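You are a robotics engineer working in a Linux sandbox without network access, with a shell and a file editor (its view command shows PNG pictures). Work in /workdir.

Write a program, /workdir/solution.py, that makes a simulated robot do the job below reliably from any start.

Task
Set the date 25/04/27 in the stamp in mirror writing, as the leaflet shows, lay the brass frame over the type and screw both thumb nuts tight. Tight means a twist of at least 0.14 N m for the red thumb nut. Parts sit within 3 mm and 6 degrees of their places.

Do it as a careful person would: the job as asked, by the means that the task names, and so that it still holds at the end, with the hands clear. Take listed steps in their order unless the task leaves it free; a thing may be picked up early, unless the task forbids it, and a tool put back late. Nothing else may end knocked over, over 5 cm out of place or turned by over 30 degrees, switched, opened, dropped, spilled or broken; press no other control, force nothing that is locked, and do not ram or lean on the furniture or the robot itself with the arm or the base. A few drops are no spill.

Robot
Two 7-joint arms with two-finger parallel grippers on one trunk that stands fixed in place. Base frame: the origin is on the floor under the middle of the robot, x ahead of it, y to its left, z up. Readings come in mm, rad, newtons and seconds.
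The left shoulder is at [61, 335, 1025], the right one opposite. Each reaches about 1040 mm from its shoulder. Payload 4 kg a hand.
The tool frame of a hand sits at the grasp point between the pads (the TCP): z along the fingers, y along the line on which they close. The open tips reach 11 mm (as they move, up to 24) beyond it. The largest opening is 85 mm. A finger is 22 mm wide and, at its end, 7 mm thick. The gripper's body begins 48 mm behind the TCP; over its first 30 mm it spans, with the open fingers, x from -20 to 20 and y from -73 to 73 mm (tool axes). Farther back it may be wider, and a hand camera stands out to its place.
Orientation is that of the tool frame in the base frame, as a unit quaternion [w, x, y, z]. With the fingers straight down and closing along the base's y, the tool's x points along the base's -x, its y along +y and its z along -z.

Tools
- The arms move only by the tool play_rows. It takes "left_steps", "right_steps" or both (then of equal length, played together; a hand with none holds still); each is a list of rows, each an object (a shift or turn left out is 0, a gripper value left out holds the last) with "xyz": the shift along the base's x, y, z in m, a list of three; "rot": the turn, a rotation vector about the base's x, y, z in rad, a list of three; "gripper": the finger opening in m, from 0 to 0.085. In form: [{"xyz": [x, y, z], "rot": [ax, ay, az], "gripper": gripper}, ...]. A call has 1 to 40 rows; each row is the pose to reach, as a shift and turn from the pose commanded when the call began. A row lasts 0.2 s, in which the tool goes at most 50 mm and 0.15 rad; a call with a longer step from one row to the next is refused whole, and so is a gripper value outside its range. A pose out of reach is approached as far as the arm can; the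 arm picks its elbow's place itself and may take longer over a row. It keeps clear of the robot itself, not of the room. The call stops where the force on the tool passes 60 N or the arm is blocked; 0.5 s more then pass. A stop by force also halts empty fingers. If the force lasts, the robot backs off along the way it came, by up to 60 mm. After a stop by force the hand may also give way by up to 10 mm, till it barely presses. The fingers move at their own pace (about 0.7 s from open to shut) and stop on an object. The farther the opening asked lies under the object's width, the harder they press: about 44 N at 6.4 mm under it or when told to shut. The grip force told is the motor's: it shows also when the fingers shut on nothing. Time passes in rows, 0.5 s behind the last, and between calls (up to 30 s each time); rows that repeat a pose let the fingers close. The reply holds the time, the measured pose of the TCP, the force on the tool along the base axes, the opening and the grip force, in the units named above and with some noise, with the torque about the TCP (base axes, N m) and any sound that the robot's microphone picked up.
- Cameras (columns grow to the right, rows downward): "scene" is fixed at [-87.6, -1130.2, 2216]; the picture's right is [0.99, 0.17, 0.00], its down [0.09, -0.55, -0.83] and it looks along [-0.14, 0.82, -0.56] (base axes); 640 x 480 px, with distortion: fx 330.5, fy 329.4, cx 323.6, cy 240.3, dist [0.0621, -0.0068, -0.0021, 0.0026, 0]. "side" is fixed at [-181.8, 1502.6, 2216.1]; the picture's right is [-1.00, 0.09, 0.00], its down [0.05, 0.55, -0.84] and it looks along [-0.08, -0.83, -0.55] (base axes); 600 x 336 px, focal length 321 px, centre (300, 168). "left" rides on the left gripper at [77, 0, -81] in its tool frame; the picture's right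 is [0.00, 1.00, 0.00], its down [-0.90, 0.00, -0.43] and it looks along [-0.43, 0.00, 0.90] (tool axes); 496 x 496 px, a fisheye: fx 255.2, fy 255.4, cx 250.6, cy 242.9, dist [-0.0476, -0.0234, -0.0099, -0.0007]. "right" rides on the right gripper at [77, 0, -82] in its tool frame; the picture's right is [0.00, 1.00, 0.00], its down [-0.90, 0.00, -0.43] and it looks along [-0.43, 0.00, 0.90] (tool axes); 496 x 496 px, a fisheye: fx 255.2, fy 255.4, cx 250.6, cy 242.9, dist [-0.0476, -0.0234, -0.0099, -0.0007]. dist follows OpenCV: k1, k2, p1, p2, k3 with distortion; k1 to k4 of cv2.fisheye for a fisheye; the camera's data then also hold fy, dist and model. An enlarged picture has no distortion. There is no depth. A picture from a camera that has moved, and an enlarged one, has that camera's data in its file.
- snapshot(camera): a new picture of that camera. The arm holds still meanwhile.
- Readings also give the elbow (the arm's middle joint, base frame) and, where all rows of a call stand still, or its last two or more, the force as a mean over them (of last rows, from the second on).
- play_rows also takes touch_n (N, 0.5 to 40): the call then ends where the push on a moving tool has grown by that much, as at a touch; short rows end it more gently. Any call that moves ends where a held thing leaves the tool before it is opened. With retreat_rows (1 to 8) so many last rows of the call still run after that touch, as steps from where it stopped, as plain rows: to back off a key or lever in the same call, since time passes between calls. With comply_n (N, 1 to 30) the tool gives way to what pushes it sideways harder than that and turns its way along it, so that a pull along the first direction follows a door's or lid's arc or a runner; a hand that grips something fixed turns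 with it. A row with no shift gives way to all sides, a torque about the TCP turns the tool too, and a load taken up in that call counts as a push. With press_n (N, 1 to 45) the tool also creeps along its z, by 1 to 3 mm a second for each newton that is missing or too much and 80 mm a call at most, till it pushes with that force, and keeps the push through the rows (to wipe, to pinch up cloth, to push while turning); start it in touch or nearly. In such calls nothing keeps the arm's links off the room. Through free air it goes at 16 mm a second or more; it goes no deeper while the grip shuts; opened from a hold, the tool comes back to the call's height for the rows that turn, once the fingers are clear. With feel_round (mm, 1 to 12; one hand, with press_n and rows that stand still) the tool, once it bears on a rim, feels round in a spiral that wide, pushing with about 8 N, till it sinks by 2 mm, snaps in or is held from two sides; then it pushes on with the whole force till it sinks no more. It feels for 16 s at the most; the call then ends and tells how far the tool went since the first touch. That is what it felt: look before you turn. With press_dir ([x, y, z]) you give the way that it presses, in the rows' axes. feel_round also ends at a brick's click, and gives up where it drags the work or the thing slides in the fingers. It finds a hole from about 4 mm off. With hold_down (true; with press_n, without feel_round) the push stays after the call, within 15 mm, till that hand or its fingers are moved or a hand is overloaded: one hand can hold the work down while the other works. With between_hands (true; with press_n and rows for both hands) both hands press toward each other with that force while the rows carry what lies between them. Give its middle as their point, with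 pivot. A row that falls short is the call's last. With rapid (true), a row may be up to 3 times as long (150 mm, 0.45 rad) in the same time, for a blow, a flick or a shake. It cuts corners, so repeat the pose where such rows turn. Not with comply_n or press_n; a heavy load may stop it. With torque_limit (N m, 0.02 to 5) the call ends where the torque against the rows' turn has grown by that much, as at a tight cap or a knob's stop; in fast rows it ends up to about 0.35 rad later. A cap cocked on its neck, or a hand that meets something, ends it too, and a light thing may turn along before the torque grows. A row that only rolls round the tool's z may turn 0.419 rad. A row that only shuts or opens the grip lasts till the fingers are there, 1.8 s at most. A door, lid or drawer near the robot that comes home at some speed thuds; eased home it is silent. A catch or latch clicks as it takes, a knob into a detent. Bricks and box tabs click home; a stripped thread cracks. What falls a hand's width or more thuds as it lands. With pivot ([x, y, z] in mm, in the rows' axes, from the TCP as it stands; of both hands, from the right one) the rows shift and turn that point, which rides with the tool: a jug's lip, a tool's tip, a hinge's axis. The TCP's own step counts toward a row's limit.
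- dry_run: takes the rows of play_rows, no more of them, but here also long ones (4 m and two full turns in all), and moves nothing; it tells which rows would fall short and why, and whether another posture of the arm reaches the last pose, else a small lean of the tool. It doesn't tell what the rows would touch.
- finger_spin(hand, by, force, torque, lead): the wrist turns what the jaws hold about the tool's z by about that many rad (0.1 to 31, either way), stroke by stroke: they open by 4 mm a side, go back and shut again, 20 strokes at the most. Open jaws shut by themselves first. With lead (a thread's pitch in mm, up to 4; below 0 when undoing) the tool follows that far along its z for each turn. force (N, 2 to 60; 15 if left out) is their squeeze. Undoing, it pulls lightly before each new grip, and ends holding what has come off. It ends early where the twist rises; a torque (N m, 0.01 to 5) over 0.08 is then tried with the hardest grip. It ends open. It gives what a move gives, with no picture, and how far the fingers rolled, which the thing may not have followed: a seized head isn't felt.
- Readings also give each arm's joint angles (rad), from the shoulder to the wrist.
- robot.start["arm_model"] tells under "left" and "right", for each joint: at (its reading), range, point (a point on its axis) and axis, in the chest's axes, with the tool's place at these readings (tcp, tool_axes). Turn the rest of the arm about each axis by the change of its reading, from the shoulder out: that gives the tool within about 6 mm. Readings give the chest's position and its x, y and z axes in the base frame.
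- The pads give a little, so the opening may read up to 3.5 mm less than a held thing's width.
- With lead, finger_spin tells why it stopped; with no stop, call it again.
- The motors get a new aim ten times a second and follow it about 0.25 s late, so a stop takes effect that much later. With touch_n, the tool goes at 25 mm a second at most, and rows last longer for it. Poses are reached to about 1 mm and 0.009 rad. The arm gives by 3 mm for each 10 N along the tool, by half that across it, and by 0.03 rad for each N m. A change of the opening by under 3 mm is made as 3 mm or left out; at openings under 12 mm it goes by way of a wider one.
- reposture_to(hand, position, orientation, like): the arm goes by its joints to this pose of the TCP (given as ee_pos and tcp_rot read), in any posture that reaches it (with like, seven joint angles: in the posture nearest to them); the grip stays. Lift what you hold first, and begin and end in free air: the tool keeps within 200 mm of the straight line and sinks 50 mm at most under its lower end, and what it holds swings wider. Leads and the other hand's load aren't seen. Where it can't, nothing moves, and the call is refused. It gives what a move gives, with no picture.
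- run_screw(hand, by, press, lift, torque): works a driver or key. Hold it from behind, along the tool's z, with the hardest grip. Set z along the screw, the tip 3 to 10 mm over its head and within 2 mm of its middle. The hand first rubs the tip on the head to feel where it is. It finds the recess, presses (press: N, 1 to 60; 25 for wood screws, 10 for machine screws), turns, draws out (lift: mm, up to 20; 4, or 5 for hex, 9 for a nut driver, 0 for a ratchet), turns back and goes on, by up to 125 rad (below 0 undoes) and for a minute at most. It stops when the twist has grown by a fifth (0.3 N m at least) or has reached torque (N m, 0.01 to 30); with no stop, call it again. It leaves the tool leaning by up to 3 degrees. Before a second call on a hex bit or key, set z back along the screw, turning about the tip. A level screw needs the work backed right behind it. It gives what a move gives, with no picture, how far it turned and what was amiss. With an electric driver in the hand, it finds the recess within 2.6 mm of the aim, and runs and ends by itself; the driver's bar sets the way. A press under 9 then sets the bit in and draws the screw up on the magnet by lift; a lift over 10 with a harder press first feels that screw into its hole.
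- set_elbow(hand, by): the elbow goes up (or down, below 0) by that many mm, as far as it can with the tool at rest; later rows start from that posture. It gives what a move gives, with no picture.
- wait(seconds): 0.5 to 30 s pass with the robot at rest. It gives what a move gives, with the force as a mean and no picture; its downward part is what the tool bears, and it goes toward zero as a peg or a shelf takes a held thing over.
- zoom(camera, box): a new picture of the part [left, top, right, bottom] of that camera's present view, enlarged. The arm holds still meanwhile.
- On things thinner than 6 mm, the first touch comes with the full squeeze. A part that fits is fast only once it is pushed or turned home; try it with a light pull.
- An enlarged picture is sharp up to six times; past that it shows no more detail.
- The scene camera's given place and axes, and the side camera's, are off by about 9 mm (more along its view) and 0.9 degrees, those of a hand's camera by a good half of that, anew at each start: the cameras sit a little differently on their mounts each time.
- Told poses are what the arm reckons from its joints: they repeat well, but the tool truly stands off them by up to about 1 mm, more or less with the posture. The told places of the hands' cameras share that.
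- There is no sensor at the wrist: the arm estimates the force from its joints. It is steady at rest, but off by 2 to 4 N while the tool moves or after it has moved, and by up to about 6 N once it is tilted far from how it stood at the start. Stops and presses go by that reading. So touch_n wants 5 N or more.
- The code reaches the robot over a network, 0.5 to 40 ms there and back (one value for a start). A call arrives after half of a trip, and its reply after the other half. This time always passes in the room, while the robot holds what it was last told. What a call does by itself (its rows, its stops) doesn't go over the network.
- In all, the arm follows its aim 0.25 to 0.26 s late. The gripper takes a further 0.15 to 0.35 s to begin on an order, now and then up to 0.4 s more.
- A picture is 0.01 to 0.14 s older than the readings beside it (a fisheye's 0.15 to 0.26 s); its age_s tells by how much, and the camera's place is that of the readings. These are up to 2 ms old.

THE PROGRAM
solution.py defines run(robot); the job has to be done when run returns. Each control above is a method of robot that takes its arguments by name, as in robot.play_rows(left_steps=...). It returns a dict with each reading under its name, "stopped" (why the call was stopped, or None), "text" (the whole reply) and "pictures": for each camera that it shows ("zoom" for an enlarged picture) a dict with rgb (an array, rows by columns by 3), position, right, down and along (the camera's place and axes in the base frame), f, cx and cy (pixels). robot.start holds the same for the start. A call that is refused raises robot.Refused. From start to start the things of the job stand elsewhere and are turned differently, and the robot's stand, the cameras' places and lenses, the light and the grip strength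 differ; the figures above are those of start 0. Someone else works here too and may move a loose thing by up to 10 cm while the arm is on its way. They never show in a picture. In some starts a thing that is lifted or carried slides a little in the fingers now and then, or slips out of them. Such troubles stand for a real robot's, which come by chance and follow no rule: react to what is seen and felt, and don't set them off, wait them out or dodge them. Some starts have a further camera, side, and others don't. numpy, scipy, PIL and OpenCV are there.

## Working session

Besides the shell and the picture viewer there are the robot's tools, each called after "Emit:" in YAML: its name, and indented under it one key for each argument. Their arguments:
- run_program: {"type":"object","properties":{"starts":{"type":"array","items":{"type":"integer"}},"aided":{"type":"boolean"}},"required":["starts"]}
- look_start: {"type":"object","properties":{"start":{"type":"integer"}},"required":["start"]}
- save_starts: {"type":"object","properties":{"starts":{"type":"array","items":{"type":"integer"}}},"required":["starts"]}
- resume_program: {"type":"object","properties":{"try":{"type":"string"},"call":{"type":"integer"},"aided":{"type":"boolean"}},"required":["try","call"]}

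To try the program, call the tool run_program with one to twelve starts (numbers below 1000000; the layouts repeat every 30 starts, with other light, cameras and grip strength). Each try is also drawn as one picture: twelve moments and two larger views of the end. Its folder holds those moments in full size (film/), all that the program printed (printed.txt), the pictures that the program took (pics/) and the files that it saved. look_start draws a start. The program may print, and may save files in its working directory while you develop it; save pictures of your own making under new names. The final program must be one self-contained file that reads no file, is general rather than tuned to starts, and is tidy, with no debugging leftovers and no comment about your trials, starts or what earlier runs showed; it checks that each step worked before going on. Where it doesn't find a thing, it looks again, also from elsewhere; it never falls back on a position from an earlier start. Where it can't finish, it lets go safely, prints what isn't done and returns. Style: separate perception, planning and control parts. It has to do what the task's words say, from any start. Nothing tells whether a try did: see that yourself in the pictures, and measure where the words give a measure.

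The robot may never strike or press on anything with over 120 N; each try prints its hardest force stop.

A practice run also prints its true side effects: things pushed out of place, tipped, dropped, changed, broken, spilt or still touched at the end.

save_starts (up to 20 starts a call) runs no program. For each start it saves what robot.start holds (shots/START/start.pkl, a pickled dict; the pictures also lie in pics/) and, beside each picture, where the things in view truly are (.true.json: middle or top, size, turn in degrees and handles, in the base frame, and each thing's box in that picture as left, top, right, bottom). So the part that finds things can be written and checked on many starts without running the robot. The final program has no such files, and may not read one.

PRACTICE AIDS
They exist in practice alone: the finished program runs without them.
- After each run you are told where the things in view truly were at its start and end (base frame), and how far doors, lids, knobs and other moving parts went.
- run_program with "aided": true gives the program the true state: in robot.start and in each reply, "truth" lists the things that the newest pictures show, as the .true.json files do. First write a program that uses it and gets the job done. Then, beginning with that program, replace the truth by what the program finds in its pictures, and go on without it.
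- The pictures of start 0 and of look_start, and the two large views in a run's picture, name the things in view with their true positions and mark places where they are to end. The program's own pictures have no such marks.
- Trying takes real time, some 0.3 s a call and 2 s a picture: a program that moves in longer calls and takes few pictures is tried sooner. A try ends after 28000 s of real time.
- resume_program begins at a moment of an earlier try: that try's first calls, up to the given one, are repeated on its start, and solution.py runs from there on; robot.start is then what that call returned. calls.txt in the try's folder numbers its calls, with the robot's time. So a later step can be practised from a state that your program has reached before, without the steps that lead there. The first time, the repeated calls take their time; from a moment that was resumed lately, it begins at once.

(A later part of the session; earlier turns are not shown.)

```bash
cd /workdir && ls && cat build.sh && wc -l src/*.py && cat src/a_parts.py src/b_fit.py
```

```text
build.sh
cache
cache.py
cal11.npy
cal11b.npy
ctx.sh
dev.py
exp
exp1.py
exp2.py
exp3.py
explib.py
fv.py
glyphs.pkl
lay.py
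lay2.py
ld.py
mats.pkl
meas.py
meas2.py
meas3.py
meas4.py
meas5.py
mkresume.py
mont.py
pics
reach.py
runs
shots
solution.py
src
start0
t1.py
t10.py
t11.py
t12.py
t13.py
t2.py
t3.py
t4.py
t5.py
t6.py
t7.py
t8.py
t9.py
tab.py
zm.py
#!/bin/bash
# build.sh [experiment file]; FINAL=1 leaves out the logging tap
cd /workdir
cat src/[a-h]_*.py $1 > solution.py
[ -z "$FINAL" ] && cat src/z_devtap.py >> solution.py
python3 -c "import ast;ast.parse(open('/workdir/solution.py').read())"
  120 src/a_parts.py
  338 src/b_fit.py
  222 src/c_find.py
  294 src/e_plan.py
  118 src/f_control.py
  438 src/g_job.py
   67 src/z_devtap.py
 1597 total
"""Sets a date in a stamp in mirror writing, lays the clamp frame on and tightens both thumb nuts.

The file has five parts: dimensions, perception, planning, control and the job's steps.
Lengths are in mm and angles in rad. A pose is a 4 x 4 matrix in the robot's base frame.
"""
import cv2
import numpy as np
from scipy.spatial.transform import Rotation

# ======================================================================================
# Dimensions and geometry
# ======================================================================================

DATE = "25/04/27"
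TABLE_HEIGHT = 720.0      # nominal; the height that counts is measured
MAT_HALF = (299.0, 168.0)     # the part of the green mat that lies free in front of the leaflet
BESIDE_MAT = 170.0        # the table goes on to the right of the mat

# Each part's origin is the middle of its top face, with x along its row or its length.
HOLDER_HEIGHT, HOLDER_HALF = 33.6, (104.0, 22.0)
POCKET_PITCH, POCKET_HALF, POCKET_DEPTH = 18.0, (7.57, 12.03), 9.5
STUD_X, STUD_HEIGHT = 89.0, 17.45
TYPE_HEIGHT, STEM_HEIGHT, STEM_HALF, FOOT_HALF = 31.0, 19.0, (7.0, 8.5), (7.0, 11.5)
RACK_HALF, RACK_FLOOR = (118.0, 54.0), 8.0
FRAME_HALF, FRAME_THICKNESS, WINDOW_HALF = (104.0, 18.0), 5.0, (71.5, 9.5)
REST_HALF, REST_HEIGHT = (64.0, 25.0), 10.0
NUT_RADIUS, NUT_HEIGHT, THREAD_PITCH = 10.5, 12.0, 1.0

# Heights of the parts' top faces over the holder's, once they are in place.
FACE_SEAT = TYPE_HEIGHT - POCKET_DEPTH
FRAME_SEAT = FACE_SEAT - STEM_HEIGHT + FRAME_THICKNESS
NUT_SEAT = FRAME_SEAT + NUT_HEIGHT
THREAD_START = NUT_SEAT + 5.5

FULL_OPENING = 85.0
UP = np.array([0.0, 0.0, 1.0])
FINGERS_DOWN = np.diag([-1.0, 1.0, -1.0])


def tip_length(opening):
    """How far the finger tips reach beyond the TCP; they swing on 57.5 mm links."""
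    return np.sqrt(57.5 ** 2 - (opening / 2 - 5.6) ** 2) - 33.0


def make_pose(position, rotation=np.eye(3)):
    pose = np.eye(4)
    pose[:3, :3], pose[:3, 3] = rotation, position
    return pose


def turn(vector):
    return Rotation.from_rotvec(vector).as_matrix()


def turn_vector(rotation):
    return Rotation.from_matrix(rotation).as_rotvec()


def level_pose(position, yaw=0.0):
    return make_pose(position, turn(UP * yaw))


def nudge(delta):
    """The pose for a shift (first three values) and a turn (last three)."""
    return make_pose(delta[:3], turn(delta[3:]))


def difference(pose, other):
    """The nudge that takes `pose` to `other`, in the axes of `pose`."""
    between = np.linalg.inv(pose) @ other
    return np.r_[between[:3, 3], turn_vector(between[:3, :3])]


def shifted(pose, by):
    return make_pose(pose[:3, 3] + by, pose[:3, :3])


def at_height(pose, height):
    return shifted(pose, (height - pose[2, 3]) * UP)


def distance(pose, other):
    """The distance between two poses as seen from above."""
    return np.linalg.norm(pose[:2, 3] - other[:2, 3])


def transform(pose, points):
    return np.asarray(points, float) @ pose[:3, :3].T + pose[:3, 3]


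def yaw_of(pose):
    return np.arctan2(pose[1, 0], pose[0, 0])


def wrap(angle, period=2 * np.pi):
    return (angle + period / 2) % period - period / 2


def heading(yaw):
    return np.array([np.cos(yaw), np.sin(yaw), 0.0])


def box_corners(low, high):
    return np.array([[x, y, z] for x in (low[0], high[0]) for y in (low[1], high[1])
                     for z in (low[2], high[2])], float)


def type_seat(index):
    """Mirror writing runs from right to left, so the first character lies at the holder's +x end."""
    return make_pose([(3.5 - index) * POCKET_PITCH, 0, FACE_SEAT])


def nut_seat(end, height=NUT_SEAT):
    return make_pose([end * STUD_X, 0, height])


class Trouble(Exception):
    """A step did not work out."""


# ======================================================================================
# Perception: pictures, outlines of the parts, and fitting the one to the other
# ======================================================================================

BRIGHT, DARK = (0.58, 0.58, 0.58), (-0.58, -0.58, -0.58)
WHITE, RED, ANY = (0.0, 0.3, 1.0), (0.8, -0.9, -0.3), (0.0, 0.0, 0.0)


class View:
    """A picture, with the camera's pose and the solids of the gripper that hide part of it."""

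    def __init__(self, picture, camera, tool, opening):
        self.rgb = picture["rgb"]
        self.lens = picture
        self.camera, self.tool, self.opening = camera, tool, opening
        self.solids = [(tool, gripper_boxes(opening))]

    def project(self, points):
        return project(self.lens, self.camera, points)

    def sees(self, points, solids=(), border=3):
        pixels = self.project(points)
        height, width = self.rgb.shape[:2]
        seen = np.all((pixels > border) & (pixels < [width - 1 - border, height - 1 - border]), axis=1)
        if is_fisheye(self.lens):
            seen &= np.hypot(*(pixels - [self.lens["cx"], self.lens["cy"]]).T) < 0.47 * width
        for pose, boxes in [*self.solids, *solids]:
            seen[seen] = ~blocked(self.camera[:3, 3], points[seen], pose, boxes)
        return seen

    def pixels_per_mm(self, point):
        return self.lens["f"] / max(20.0, (point - self.camera[:3, 3]) @ self.camera[:3, 2])


def is_fisheye(lens):
    return lens.get("model") == "fisheye"


def project(lens, camera, points):
    x, y, z = ((points - camera[:3, 3]) @ camera[:3, :3]).T
    if is_fisheye(lens):
        radius = np.hypot(x, y) + 1e-9
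        angle = np.minimum(np.arctan2(radius, z), 1.3)
        scale = angle * np.polyval([*lens["dist"][::-1], 1.0], angle ** 2) / radius
    else:
        scale = 1.0 / np.maximum(z, 1e-3)
    return np.stack([lens["cx"] + lens["f"] * x * scale,
                     lens["cy"] + lens.get("fy", lens["f"]) * y * scale], axis=1)


def blocked(eye, points, pose, boxes):
    """Which of the points lie behind one of the boxes (given in the axes of `pose`)."""
    inverse = np.linalg.inv(pose)
    start = transform(inverse, eye)
    rays = transform(inverse, points) - start
    rays[np.abs(rays) < 1e-9] = 1e-9
    hidden = np.zeros(len(points), bool)
    for low, high in boxes:
        first, second = (np.array(low) - start) / rays, (np.array(high) - start) / rays
        enter, leave = np.minimum(first, second).max(axis=1), np.maximum(first, second).min(axis=1)
        hidden |= (enter < leave) & (enter < 1.0) & (leave > 0.0)
    return hidden


def with_mirrored(boxes):
    return boxes + [((low[0], -high[1], low[2]), (high[0], -low[1], high[2])) for low, high in boxes]


def finger_boxes(opening):
    half, tip = opening / 2, tip_length(opening)
    return with_mirrored([((-11.5, half - 0.2, tip - 38), (11.5, half + 7.5, tip - 1)),
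                          ((-9, half + 6, tip - 40), (9, half + 17, tip - 7)),
                          ((-21, half + 1, tip - 56), (21, half + 30, tip - 37))])


def gripper_boxes(opening):
    links = with_mirrored([((-21, opening / 4, -62), (21, 76, tip_length(opening) - 50))])
    return finger_boxes(opening) + links + [((-40, -45, -140), (40, 45, -56))]


class Outline:
    """A part's edges as samples. Each knows its direction and the colour of the face that it bounds."""

    def __init__(self, boxes=()):
        self.boxes = list(boxes)
        self.points, self.tangents, self.inward, self.colours, self.walls = (np.zeros((0, 3)) for _ in range(5))

    def add(self, points, tangents, inward, colour, wall):
        """Where a `wall` of the face's own colour is in sight below an edge, its foot is the edge."""
        for name, values in (("points", points), ("tangents", tangents), ("inward", inward),
                             ("colours", colour), ("walls", -wall * UP)):
            setattr(self, name, np.vstack([getattr(self, name), np.broadcast_to(values, points.shape)]))

    def line(self, start, end, count, inward=UP, colour=ANY, wall=0.0):
        start, end = np.array(start, float), np.array(end, float)
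        shares = (np.arange(count)[:, None] + 1.0) / (count + 1)
        self.add(start + (end - start) * shares, (end - start) / np.linalg.norm(end - start), inward, colour, wall)

    def rectangle(self, centre, half, counts, colour=ANY, wall=0.0):
        (x, y, z), (a, b) = centre, half
        for side in (-1, 1):
            self.line((x - a, y + side * b, z), (x + a, y + side * b, z), counts[0], (0, -side, 0), colour, wall)
            self.line((x + side * a, y - b, z), (x + side * a, y + b, z), counts[1], (-side, 0, 0), colour, wall)

    def circle(self, centre, radius, count, colour=ANY, wall=0.0):
        angles = np.linspace(0, 2 * np.pi, count, endpoint=False)
        outward = np.stack([np.cos(angles), np.sin(angles), 0 * angles], axis=1)
        self.add(centre + radius * outward, np.cross(UP, outward), -outward, colour, wall)

    def include(self, other, place, edges=True):
        """Adds another part at this place; without its edges it only hides what lies behind it."""
        self.boxes += [(np.add(low, place[:3, 3]), np.add(high, place[:3, 3])) for low, high in other.boxes]
        if edges:
            self.points = np.vstack([self.points, other.points + place[:3, 3]])
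            for name in ("tangents", "inward", "colours", "walls"):
                setattr(self, name, np.vstack([getattr(self, name), getattr(other, name)]))

    def seen_from(self, eye):
        """The samples' places for a camera at `eye`, in the part's axes."""
        facing = np.sum((eye - self.points) * self.inward, axis=1) < 0
        return self.points + self.walls * facing[:, None]


def finger_outline(opening):
    outline, tip = Outline(), tip_length(opening)
    for side in (-1, 1):
        face, out = side * (opening / 2 + 0.1), np.array([0, side, 0])
        rubber, back = face + side * 1.4, face + side * 6.4
        outline.line((11, rubber, tip - 38), (11, rubber, tip - 5), 14, out, BRIGHT)
        outline.line((11, back, tip - 37), (11, back, tip - 14), 10, -out, BRIGHT)
        outline.line((11, rubber, tip - 37.7), (11, back, tip - 37.7), 5)
        outline.line((10, face, tip - 2.35), (10, back, tip - 2.35), 6, -UP)
        outline.line((-11, face, tip - 30), (-11, face, tip - 5), 10, (1, 0, 0), DARK)
        outline.line((-6, face, tip), (6, face, tip), 5, -UP, DARK)
    return outline


def stud_outline():
    outline = Outline([((-3.5, -3.5, 0.5), (3.5, 3.5, STUD_HEIGHT - 1.5))])
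    outline.circle((0, 0, STUD_HEIGHT), 2.0, 12)
    return outline


def face_outline():
    (a, b), foot = STEM_HALF, FOOT_HALF[1]
    outline = Outline([((0.6 - a, 0.6 - b, -STEM_HEIGHT), (a - 0.6, b - 0.6, -0.6)),
                       ((0.6 - a, 0.6 - foot, 0.6 - TYPE_HEIGHT), (a - 0.6, foot - 0.6, -0.6 - STEM_HEIGHT))])
    outline.rectangle((0, 0, 0), (6.95, 8.4), (7, 8), WHITE, wall=0.8)
    return outline


def type_outline():
    outline, (a, foot) = face_outline(), FOOT_HALF
    for side in (-1, 1):
        x, bottom = side * (a - 0.1), 0.4 - TYPE_HEIGHT
        outline.line((x, -foot, bottom), (x, foot, bottom), 10)
        for y in (0.2 - foot, foot - 0.2):
            outline.line((x, y, bottom), (x, y, -STEM_HEIGHT), 6)
    return outline


def frame_outline():
    (a, b), (c, d), low = FRAME_HALF, WINDOW_HALF, 0.6 - FRAME_THICKNESS
    outline = Outline([((0.6 - a, d + 0.6, low), (a - 0.6, b - 0.7, -0.6)),
                       ((0.6 - a, 0.7 - b, low), (a - 0.6, -d - 0.6, -0.6)),
                       ((c + 0.6, -d - 1, low), (a - 0.7, d + 1, -0.6)),
                       ((0.7 - a, -d - 1, low), (-c - 0.6, d + 1, -0.6))])
    outline.rectangle((0, 0, 0), (103.7, 17.75), (44, 10))
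    outline.rectangle((0, 0, 0), WINDOW_HALF, (30, 6))
    for x in (-STUD_X, STUD_X):
        outline.circle((x, 0, 0), 3.75, 16)
    return outline


def nut_outline():
    outline = Outline([((-a, -b, -NUT_HEIGHT + 1), (a, b, -1)) for a, b in ((9, 4), (4, 9), (7, 7))])
    outline.circle((0, 0, 0), 10.45, 28, RED, wall=NUT_HEIGHT - 0.7)
    outline.circle((0, 0, 0), 5.2, 18)
    outline.circle((0, 0, 0), 3.27, 14, DARK)
    return outline


STUD, FACE, TYPE, FRAME, NUT = stud_outline(), face_outline(), type_outline(), frame_outline(), nut_outline()


def stamp_outline(types=0, frame=False, nuts=()):
    """The holder with its first so many types, perhaps the frame, and nuts at these ends."""
    outline = Outline()
    if frame:
        outline.include(FRAME, make_pose(FRAME_SEAT * UP))
    else:
        outline.rectangle((0, 0, 0), (102.84, 18.77), (40, 10))
    for index in range(types):
        outline.include(FACE, type_seat(index), edges=types == len(DATE))
    for index in range(types, len(DATE)):
        outline.rectangle((type_seat(index)[0, 3], 0, 0), POCKET_HALF, (3, 5), DARK)
    for end in (-1, 1):
        if end in nuts:
            outline.boxes.append(((end * STUD_X - 11, -11, FRAME_SEAT), (end * STUD_X + 11, 11, THREAD_START)))
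        else:
            outline.include(STUD, nut_seat(end, 0))
    return outline


class EdgeSearch:
    """How strong an edge one picture shows at each distance from the expected edges of a part."""

    def __init__(self, view, outline, pose, reach, solids):
        local = outline.seen_from(transform(np.linalg.inv(pose), view.camera[:3, 3]))
        points = transform(pose, local)
        seen = view.sees(points, [*solids, (pose, outline.boxes)])
        points, local = points[seen], local[seen]
        self.count = len(points)
        if not self.count:
            return
        self.scale = view.pixels_per_mm(points.mean(axis=0))
        pixels = view.project(points)

        def pixel_motion(directions):
            return (view.project(points + 0.01 * directions @ pose[:3, :3].T) - pixels) / 0.01

        along = pixel_motion(outline.tangents[seen])
        along /= np.linalg.norm(along, axis=1, keepdims=True) + 1e-9
        normal = np.stack([-along[:, 1], along[:, 0]], axis=1)
        normal *= np.where(np.sum(normal * pixel_motion(outline.inward[seen]), axis=1) < 0, -1, 1)[:, None]
        by_shift = np.stack([np.sum(normal * pixel_motion(axis), axis=1) for axis in np.eye(3)], axis=1)
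        self.jacobian = np.hstack([by_shift, np.cross(local, by_shift)])

        span = max(2.5, reach * self.scale)
        self.step = max(0.4, span / 40)
        offsets = np.arange(-np.ceil(span / self.step) - 1, np.ceil(span / self.step) + 1.5) * self.step
        blur = max(0.9, 0.7 * self.step)
        image = cv2.GaussianBlur(np.sqrt(view.rgb.astype(np.float32) + 4), (0, 0), blur)
        values = 0.0
        for aside in np.array([-1, 0, 1]) * np.clip(0.25 * self.scale, 0.7, 2.0):
            grid = (pixels + aside * along)[:, None] + offsets[:, None] * normal[:, None]
            values = values + cv2.remap(image, grid.astype(np.float32), None, cv2.INTER_LINEAR,
                                        borderMode=cv2.BORDER_REPLICATE) / 3
        slope = (values[:, 2:] - values[:, :-2]) * blur / self.step
        colours = outline.colours[seen]
        strength = np.where(colours.any(axis=1)[:, None], np.einsum("nmc,nc->nm", slope, colours).clip(0),
                            np.linalg.norm(slope, axis=2))
        self.offsets, self.raw = offsets[1:-1], strength
        self.strength = strength / (strength + 1.0)

    def support(self, deltas):
        """The summed edge strength under the outline after each of these nudges."""
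        columns = np.rint((deltas @ self.jacobian.T - self.offsets[0]) / self.step).astype(int)
        inside = (columns >= 0) & (columns < len(self.offsets))
        return (self.strength[np.arange(self.count), columns * inside] * inside).sum(axis=1)

    def nearest(self, width):
        """Each sample's offset to the best edge near it, in pixels, and that edge's strength."""
        raw, rows = self.raw, np.arange(self.count)
        peaks = (raw[:, 1:-1] >= raw[:, :-2]) & (raw[:, 1:-1] > raw[:, 2:])
        scores = peaks * self.strength[:, 1:-1] * np.exp(-0.5 * (self.offsets[1:-1] / width) ** 2)
        best = scores.argmax(axis=1) + 1
        before, here, after = (raw[rows, best + k] for k in (-1, 0, 1))
        between = np.clip(0.5 * (after - before) / (2 * here - before - after + 1e-9), -0.5, 0.5)
        return self.offsets[best] + between * self.step, self.strength[rows, best] * (scores.max(axis=1) > 0)


class Fit:
    """A fitted pose, the share of the visible samples that found their edge, and their number."""

    def __init__(self, pose, quality, count):
        self.pose, self.quality, self.count = pose, quality, count
        self.good = quality >= 0.6 and count >= 12


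def edge_searches(views, outline, pose, reach, solids):
    searches = [EdgeSearch(view, outline, pose, reach, solids) for view in views]
    return [search for search in searches if search.count]


def sweep_pose(views, outline, pose, ranges, solids=()):
    """Tries a grid of nudges within `ranges` and returns the pose whose edges are best supported."""
    ranges = np.array(ranges, float)
    size = np.linalg.norm(outline.points, axis=1).max()
    extents = ranges * [1, 1, 1, size, size, size]
    searches = edge_searches(views, outline, pose, np.linalg.norm(extents) + 0.5, solids)
    step = max(0.15, (np.prod(2 * extents[extents > 0]) / 6000) ** (1 / np.count_nonzero(extents)))
    axes = [np.linspace(-limit, limit, 2 * int(np.ceil(extent / step)) + 1) for limit, extent in zip(ranges, extents)]
    deltas = np.stack(np.meshgrid(*axes), axis=-1).reshape(-1, 6)
    if not searches:
        return pose
    return pose @ nudge(deltas[sum(search.support(deltas) for search in searches).argmax()])


def fit_pose(views, outline, pose, freedom, solids=(), prior=None, widths=(0.8, 0.5, 0.3, 0.2, 0.2)):
    """Draws the outline onto the edges in the pictures; `freedom` is the prior's spread per axis."""
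    prior = pose if prior is None else prior
    stiffness = 1.0 / np.maximum(freedom, [1e-4, 1e-4, 1e-4, 1e-7, 1e-7, 1e-7]) ** 2
    quality, count = 0.0, 0
    for width in widths:
        matrix, vector, hits = np.diag(stiffness), stiffness * difference(pose, prior), []
        for search in edge_searches(views, outline, pose, 2.5 * width, solids):
            pixels = max(1.0, width * search.scale)
            offsets, strength = search.nearest(pixels)
            noise = np.hypot(0.6, 0.1 * search.scale)
            weights = strength / (1 + (1.5 * offsets / pixels) ** 2) ** 2 / noise ** 2
            matrix += search.jacobian.T @ (weights[:, None] * search.jacobian)
            vector += search.jacobian.T @ (weights * offsets)
            hits.extend((strength > 0.2) & (np.abs(offsets) < max(0.8, 0.3 * search.scale)))
        if not hits:
            break
        pose = pose @ nudge(np.linalg.solve(matrix, vector))
        quality, count = float(np.mean(hits)), len(hits)
    return Fit(pose, quality, count)


def measure(view, outline, guess, ranges, freedom, solids=()):
    """Searches within `ranges` of the guess, then fits finely."""
    return fit_pose([view], outline, sweep_pose([view], outline, guess, ranges, solids), freedom, solids, guess)


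def track(view, outline, guess, near, far, solids=()):
    """Measures a part that should be where it was. `near` and `far` are (ranges, freedom)."""
    fit = measure(view, outline, guess, *near, solids)
    if fit.quality < 0.85:
        wider = measure(view, outline, guess, *far, solids)
        wider = measure(view, outline, wider.pose, np.divide(far[0], 4), far[1], solids)
        if wider.good and wider.quality > fit.quality + 0.1:
            return wider
    return fit


def fit_fingers(views):
    """Where the told camera sees the open fingers; this shows how it really sits on its mount."""
    outline, tool = finger_outline(views[0].opening), views[0].tool
    for view in views:
        view.solids = []
    pose = sweep_pose(views, outline, tool, [18, 18, 18, 0, 0, 0])
    pose = sweep_pose(views, outline, pose, [3, 3, 3, 0, 0, 0])
    return fit_pose(views, outline, pose, [10, 10, 10, 0.012, 0.012, 0.012], prior=tool,
                    widths=(0.8, 0.6, 0.4, 0.3, 0.2, 0.15, 0.15))
```

```bash
cd /workdir && cat src/c_find.py
```

```text
# ======================================================================================
# Perception: finding the mat and the parts on it
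# ======================================================================================

SOLID = (0, 0)            # a shape without a hole


class TopView:
    """Pictures redrawn on a level plane. Columns run along the x of `pose`, rows against its y."""

    def __init__(self, views, pose, half, step, solids=()):
        self.pose, self.step = pose, step
        self.middle = np.floor(np.array(half) / step)
        columns, rows = np.meshgrid(*(np.arange(2 * count + 1) for count in self.middle))
        points = self.place(np.stack([columns.ravel(), rows.ravel()], axis=1))
        total, weights = np.zeros((*rows.shape, 3)), np.zeros((*rows.shape, 1))
        for view in views:
            nearness = 200.0 / np.linalg.norm(points - view.camera[:3, 3], axis=1)
            weight = (view.sees(points, solids) * nearness ** 8).reshape(weights.shape)
            blur = np.clip(0.35 * step * view.pixels_per_mm(pose[:3, 3]), 0.3, 3.0)
            pixels = view.project(points).reshape(*rows.shape, 2).astype(np.float32)
            picture = cv2.GaussianBlur(view.rgb.astype(np.float32), (0, 0), blur)
            total += weight * cv2.remap(picture, pixels, None, cv2.INTER_LINEAR)
            weights += weight
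        self.seen = weights[..., 0] > 0
        self.rgb = (total / np.maximum(weights, 1e-12)).astype(np.float32)

    def place(self, pixels):
        flat = (np.asarray(pixels, float) - self.middle) * [self.step, -self.step]
        return transform(self.pose, np.concatenate([flat, np.zeros_like(flat[..., :1])], axis=-1))

    def pixel(self, points):
        return transform(np.linalg.inv(self.pose), points)[..., :2] / [self.step, -self.step] + self.middle


def tints(rgb):
    """How much greener than red, and than blue, each pixel is, whatever its brightness."""
    logs = np.log(rgb + 8.0)
    return logs[..., 1] - logs[..., 0], logs[..., 1] - logs[..., 2]


def disc(radius):
    return cv2.getStructuringElement(cv2.MORPH_ELLIPSE, (2 * int(radius) + 1,) * 2)


def mat_mask(top):
    """The pixels that show the green mat, judged against the neutral surfaces in the same picture."""
    over_red, over_blue = tints(cv2.GaussianBlur(top.rgb, (0, 0), 1.0))
    pale = top.seen & (top.rgb[..., 1] > 50) & (np.abs(over_red - over_blue) < 0.3)
    if not pale.any():
        return pale
    green = over_red + over_blue
    neutral, greenest = np.percentile(green[pale], [20, 97])
    mask = pale & (green > neutral + max(0.045, 0.55 * (greenest - neutral))) & (green < greenest + 0.1)
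    return cv2.morphologyEx(mask.astype(np.uint8), cv2.MORPH_OPEN, disc(8 / top.step)) > 0


def shape_mask(step, yaw, half, hole):
    """A rectangle with a rectangular hole, turned by `yaw`, as weights that add up to one."""
    count = int(np.hypot(*half) / step) + 1
    right, up = np.meshgrid(np.arange(-count, count + 1) * step, np.arange(count, -count - 1, -1) * step)
    x, y = np.abs(right * np.cos(yaw) + up * np.sin(yaw)), np.abs(up * np.cos(yaw) - right * np.sin(yaw))
    inside, cut = (np.clip(np.minimum(a - x, b - y) / step + 0.5, 0, 1) for a, b in (half, hole))
    mask = inside * (1 - cut * (hole[0] > 0))
    return (mask / mask.sum()).astype(np.float32)


def match_shape(top, terms, yaw_step, count=1, apart=40.0):
    """The best places, as (score, pose), for a pattern whose terms are (weight, map, half, hole)."""
    best = np.full(top.seen.shape, -np.inf, np.float32)
    yaws = np.zeros_like(best)
    for yaw in np.arange(0, np.pi, yaw_step):
        score = sum(weight * cv2.filter2D(values.astype(np.float32), -1, shape_mask(top.step, yaw, half, hole),
                                          borderType=cv2.BORDER_CONSTANT)
                    for weight, values, half, hole in terms)
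        yaws[score > best] = yaw
        best = np.maximum(best, score)
    found = []
    for _ in range(count):
        _, score, _, pixel = cv2.minMaxLoc(best)
        found.append((score, level_pose(top.place(pixel), yaw_of(top.pose) + yaws[pixel[::-1]])))
        cv2.circle(best, pixel, int(apart / top.step), -1e6, -1)
    return found


def facing(pose, yaw):
    """The pose of a part that looks the same from both ends, with its x nearest to `yaw`."""
    return pose if abs(wrap(yaw_of(pose) - yaw)) <= np.pi / 2 else pose @ level_pose([0, 0, 0], np.pi)


def find_mat(views):
    """The pose of the mat's free part: x to the right along its front edge, y away from the robot."""
    tops = [TopView([view], level_pose([500, 0, TABLE_HEIGHT]), (600, 1000), 6.0) for view in views]
    green = np.any([mat_mask(top) for top in tops], axis=0)
    wider = (MAT_HALF[0] + 50, MAT_HALF[1] + 50)
    score, pose = match_shape(tops[0], [(1, green, MAT_HALF, SOLID), (-1, green, wider, MAT_HALF)], 0.03)[0]
    return facing(pose, np.arctan2(pose[1, 3], pose[0, 3]) - np.pi / 2) if score > 0.2 else None


def ramp(values, low, high):
    return np.clip((values - low) / (high - low), 0, 1)


class Survey:
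    """Finds the parts roughly, by their shapes and by their colours relative to the mat's."""

    def __init__(self, views, mat):
        self.mat, self.views = mat, []
        for view in views:
            top = TopView([view], mat, MAT_HALF, 6.0)
            gain = 160.0 / np.median(top.rgb[top.seen], axis=0) if top.seen.any() else 1.0
            self.views.append(View({**view.lens, "rgb": view.rgb * gain}, view.camera, view.tool, view.opening))

    def colours(self, height, step, solids=()):
        """A top view at this height over the table, with how red, yellow and dark each pixel is."""
        top = TopView(self.views, self.mat @ make_pose([BESIDE_MAT / 2, 0, height]),
                      (MAT_HALF[0] + BESIDE_MAT / 2 + 10, MAT_HALF[1] + 10), step, solids)
        over_red, over_blue = tints(top.rgb)
        return top, -over_red * top.seen, over_blue * top.seen, -np.log((top.rgb[..., 1] + 8) / 168) * top.seen

    def best(self, top, terms, least, count):
        found = match_shape(top, terms, 0.035, count)
        return [facing(pose, yaw_of(self.mat)) for score, pose in found if score > least]

    def racks(self):
        top, red, yellow, _ = self.colours(RACK_FLOOR, 3.0)
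        wood = ramp(np.minimum(red, yellow), 0.06, 0.14)
        return self.best(top, [(1, wood, RACK_HALF, SOLID), (-1, wood, np.add(RACK_HALF, 10), RACK_HALF)], 0.45, 1)

    def holders(self):
        top, red, yellow, dark = self.colours(HOLDER_HEIGHT, 2.5)
        steel = ramp(yellow, 0.08, -0.03) * ramp(red, -0.02, 0.04) * ramp(dark, 0.8, 0.4)
        row, ends = (72, POCKET_HALF[1]), ((102, 17), (74, 30))
        return self.best(top, [(1, ramp(dark, 0.3, 1.0), row, SOLID), (1, steel, *ends),
                               (-1, ramp(dark, 0.3, 1.0), *ends), (-0.5, steel, (118, 17), (106, 30))], 0.7, 2)

    def frames(self, height=REST_HEIGHT + FRAME_THICKNESS):
        top, red, yellow, _ = self.colours(height, 2.5)
        brass = ramp(yellow - 0.7 * red, 0.12, 0.35)
        return self.best(top, [(1, brass, FRAME_HALF, WINDOW_HALF),
                               (-1, brass, np.add(FRAME_HALF, 10), np.add(FRAME_HALF, 3))], 0.4, 2)

    def nuts(self, solids=()):
        top, red, yellow, dark = self.colours(NUT_HEIGHT, 1.5, solids)
        paint = ramp(red - np.maximum(yellow, 0), 0.2, 0.5) * ramp(dark, 1.7, 1.3)
        found = match_shape(top, [(1, paint, (9, 9), (3, 3)), (-1, paint, (20, 20), (14, 14))], np.pi, 4, 15.0)
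        return [pose for score, pose in found if score > 0.35]


def oval(y, a, b):
    return [(a * np.sin(angle), y + b * np.cos(angle)) for angle in np.linspace(0, 2 * np.pi, 17)]


# The characters' strokes, as they print.
STROKES = {
    "0": oval(0, 4.1, 6.0),
    "1": [(-2.7, 3.2), (1, 6), (1, -6)],
    "2": [(-3.8, 3.5), (-2.4, 5.3), (0, 6), (2.6, 5), (3.7, 2.6), (2.6, 0.4), (-4.1, -5.8), (3.8, -5.8)],
    "3": [(-3.4, 4.7), (-0.5, 6), (2.5, 4.9), (3.1, 2.8), (1.2, 0.5), (-0.6, 0.3), (1.7, -0.1), (3.8, -2.6),
          (2.5, -5.2), (-0.5, -6.1), (-4, -4.2)],
    "4": [(1.7, -6), (1.7, 6), (-4.8, -2.4), (4, -2.4)],
    "5": [(3.5, 5.8), (-2.8, 5.8), (-3.2, 0.3), (0, 1.1), (3, 0.1), (4.2, -2.5), (3, -5), (0, -6.1), (-3.2, -4.7)],
    "7": [(-3.8, 5.8), (4.1, 5.8), (-1, -6)],
    "8": oval(3.1, 3.4, 2.8)[:9] + oval(-2.9, 4.0, 3.1) + oval(3.1, 3.4, 2.8)[8:],
    "/": [(2.5, 6), (-2.5, -6)],
}
FACE_STEP = 0.5


def face_picture(strokes):
    """A type's face as it looks from above: the character mirrored, black on white."""
    picture = np.ones((31 * 5, 25 * 5), np.float32)
    points = np.array(strokes) * -5 / FACE_STEP + [62, 77]
    cv2.polylines(picture, [np.rint(points).astype(np.int32)], False, 0.0, int(9.5 / FACE_STEP))
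    return cv2.GaussianBlur(cv2.resize(picture, (25, 31), interpolation=cv2.INTER_AREA), (0, 0), 0.7)


FACES = {character: face_picture(strokes) for character, strokes in STROKES.items()}


def read_face(top, pixel, yaws):
    """The best (score, character, pose) for a type's face near this pixel of a top view."""
    grey, best = top.rgb.mean(axis=2), (-1.0, None, None)
    for yaw in yaws:
        c, s = np.cos(yaw), np.sin(yaw)
        warp = np.array([[c, s, pixel[0] - 18 * c - 21 * s], [-s, c, pixel[1] + 18 * s - 21 * c]])
        patch = cv2.warpAffine(grey, warp, (37, 43), flags=cv2.INTER_LINEAR | cv2.WARP_INVERSE_MAP)
        for character, face in FACES.items():
            _, score, _, (x, y) = cv2.minMaxLoc(cv2.matchTemplate(patch, face, cv2.TM_CCOEFF_NORMED))
            score += 0.03 * c       # characters that look the same upside down count as upright
            if score > best[0]:
                best = (score, character, level_pose(top.place(warp @ [x + 12, y + 15, 1]), yaw_of(top.pose) + yaw))
    return best


def read_types(views, pose, half):
    """The (character, pose) of all types whose faces lie in a rectangle around `pose`, at its height."""
    top = TopView(views, pose, half, FACE_STEP)
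    blue = cv2.GaussianBlur(top.rgb[..., 2], (0, 0), 0.8)
    shade = blue / (cv2.morphologyEx(blue, cv2.MORPH_CLOSE, disc(2.5 / FACE_STEP)) + 1)
    found, tried = [], []
    for level in (0.7, 0.55, 0.8, 0.4):
        ink = (top.seen & (shade < level)).astype(np.uint8)
        for left, upper, width, height, area in cv2.connectedComponentsWithStats(ink)[2][1:]:
            middle = np.array([left + (width - 1) / 2, upper + (height - 1) / 2])
            if (not 9 < max(width, height) * FACE_STEP < 19 or area * FACE_STEP ** 2 < 14
                    or any(np.linalg.norm(middle - other) < radius for other, radius in tried)):
                continue
            score, character, place = read_face(top, middle, np.radians(np.arange(0, 360, 6)))
            tried.append((middle, (10.0 if score > 0.86 else 1.5) / FACE_STEP))
            if score > 0.86:
                found.append((character, place))
    return found


def shows_character(view, pose, character):
    """Whether a face with this character lies at this pose, the right way up."""
    top = TopView([view], pose, (12, 12), FACE_STEP)
    score, read, place = read_face(top, top.middle, [0.0])
    return read == character and score > 0.8 and distance(place, pose) < 1.7
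```

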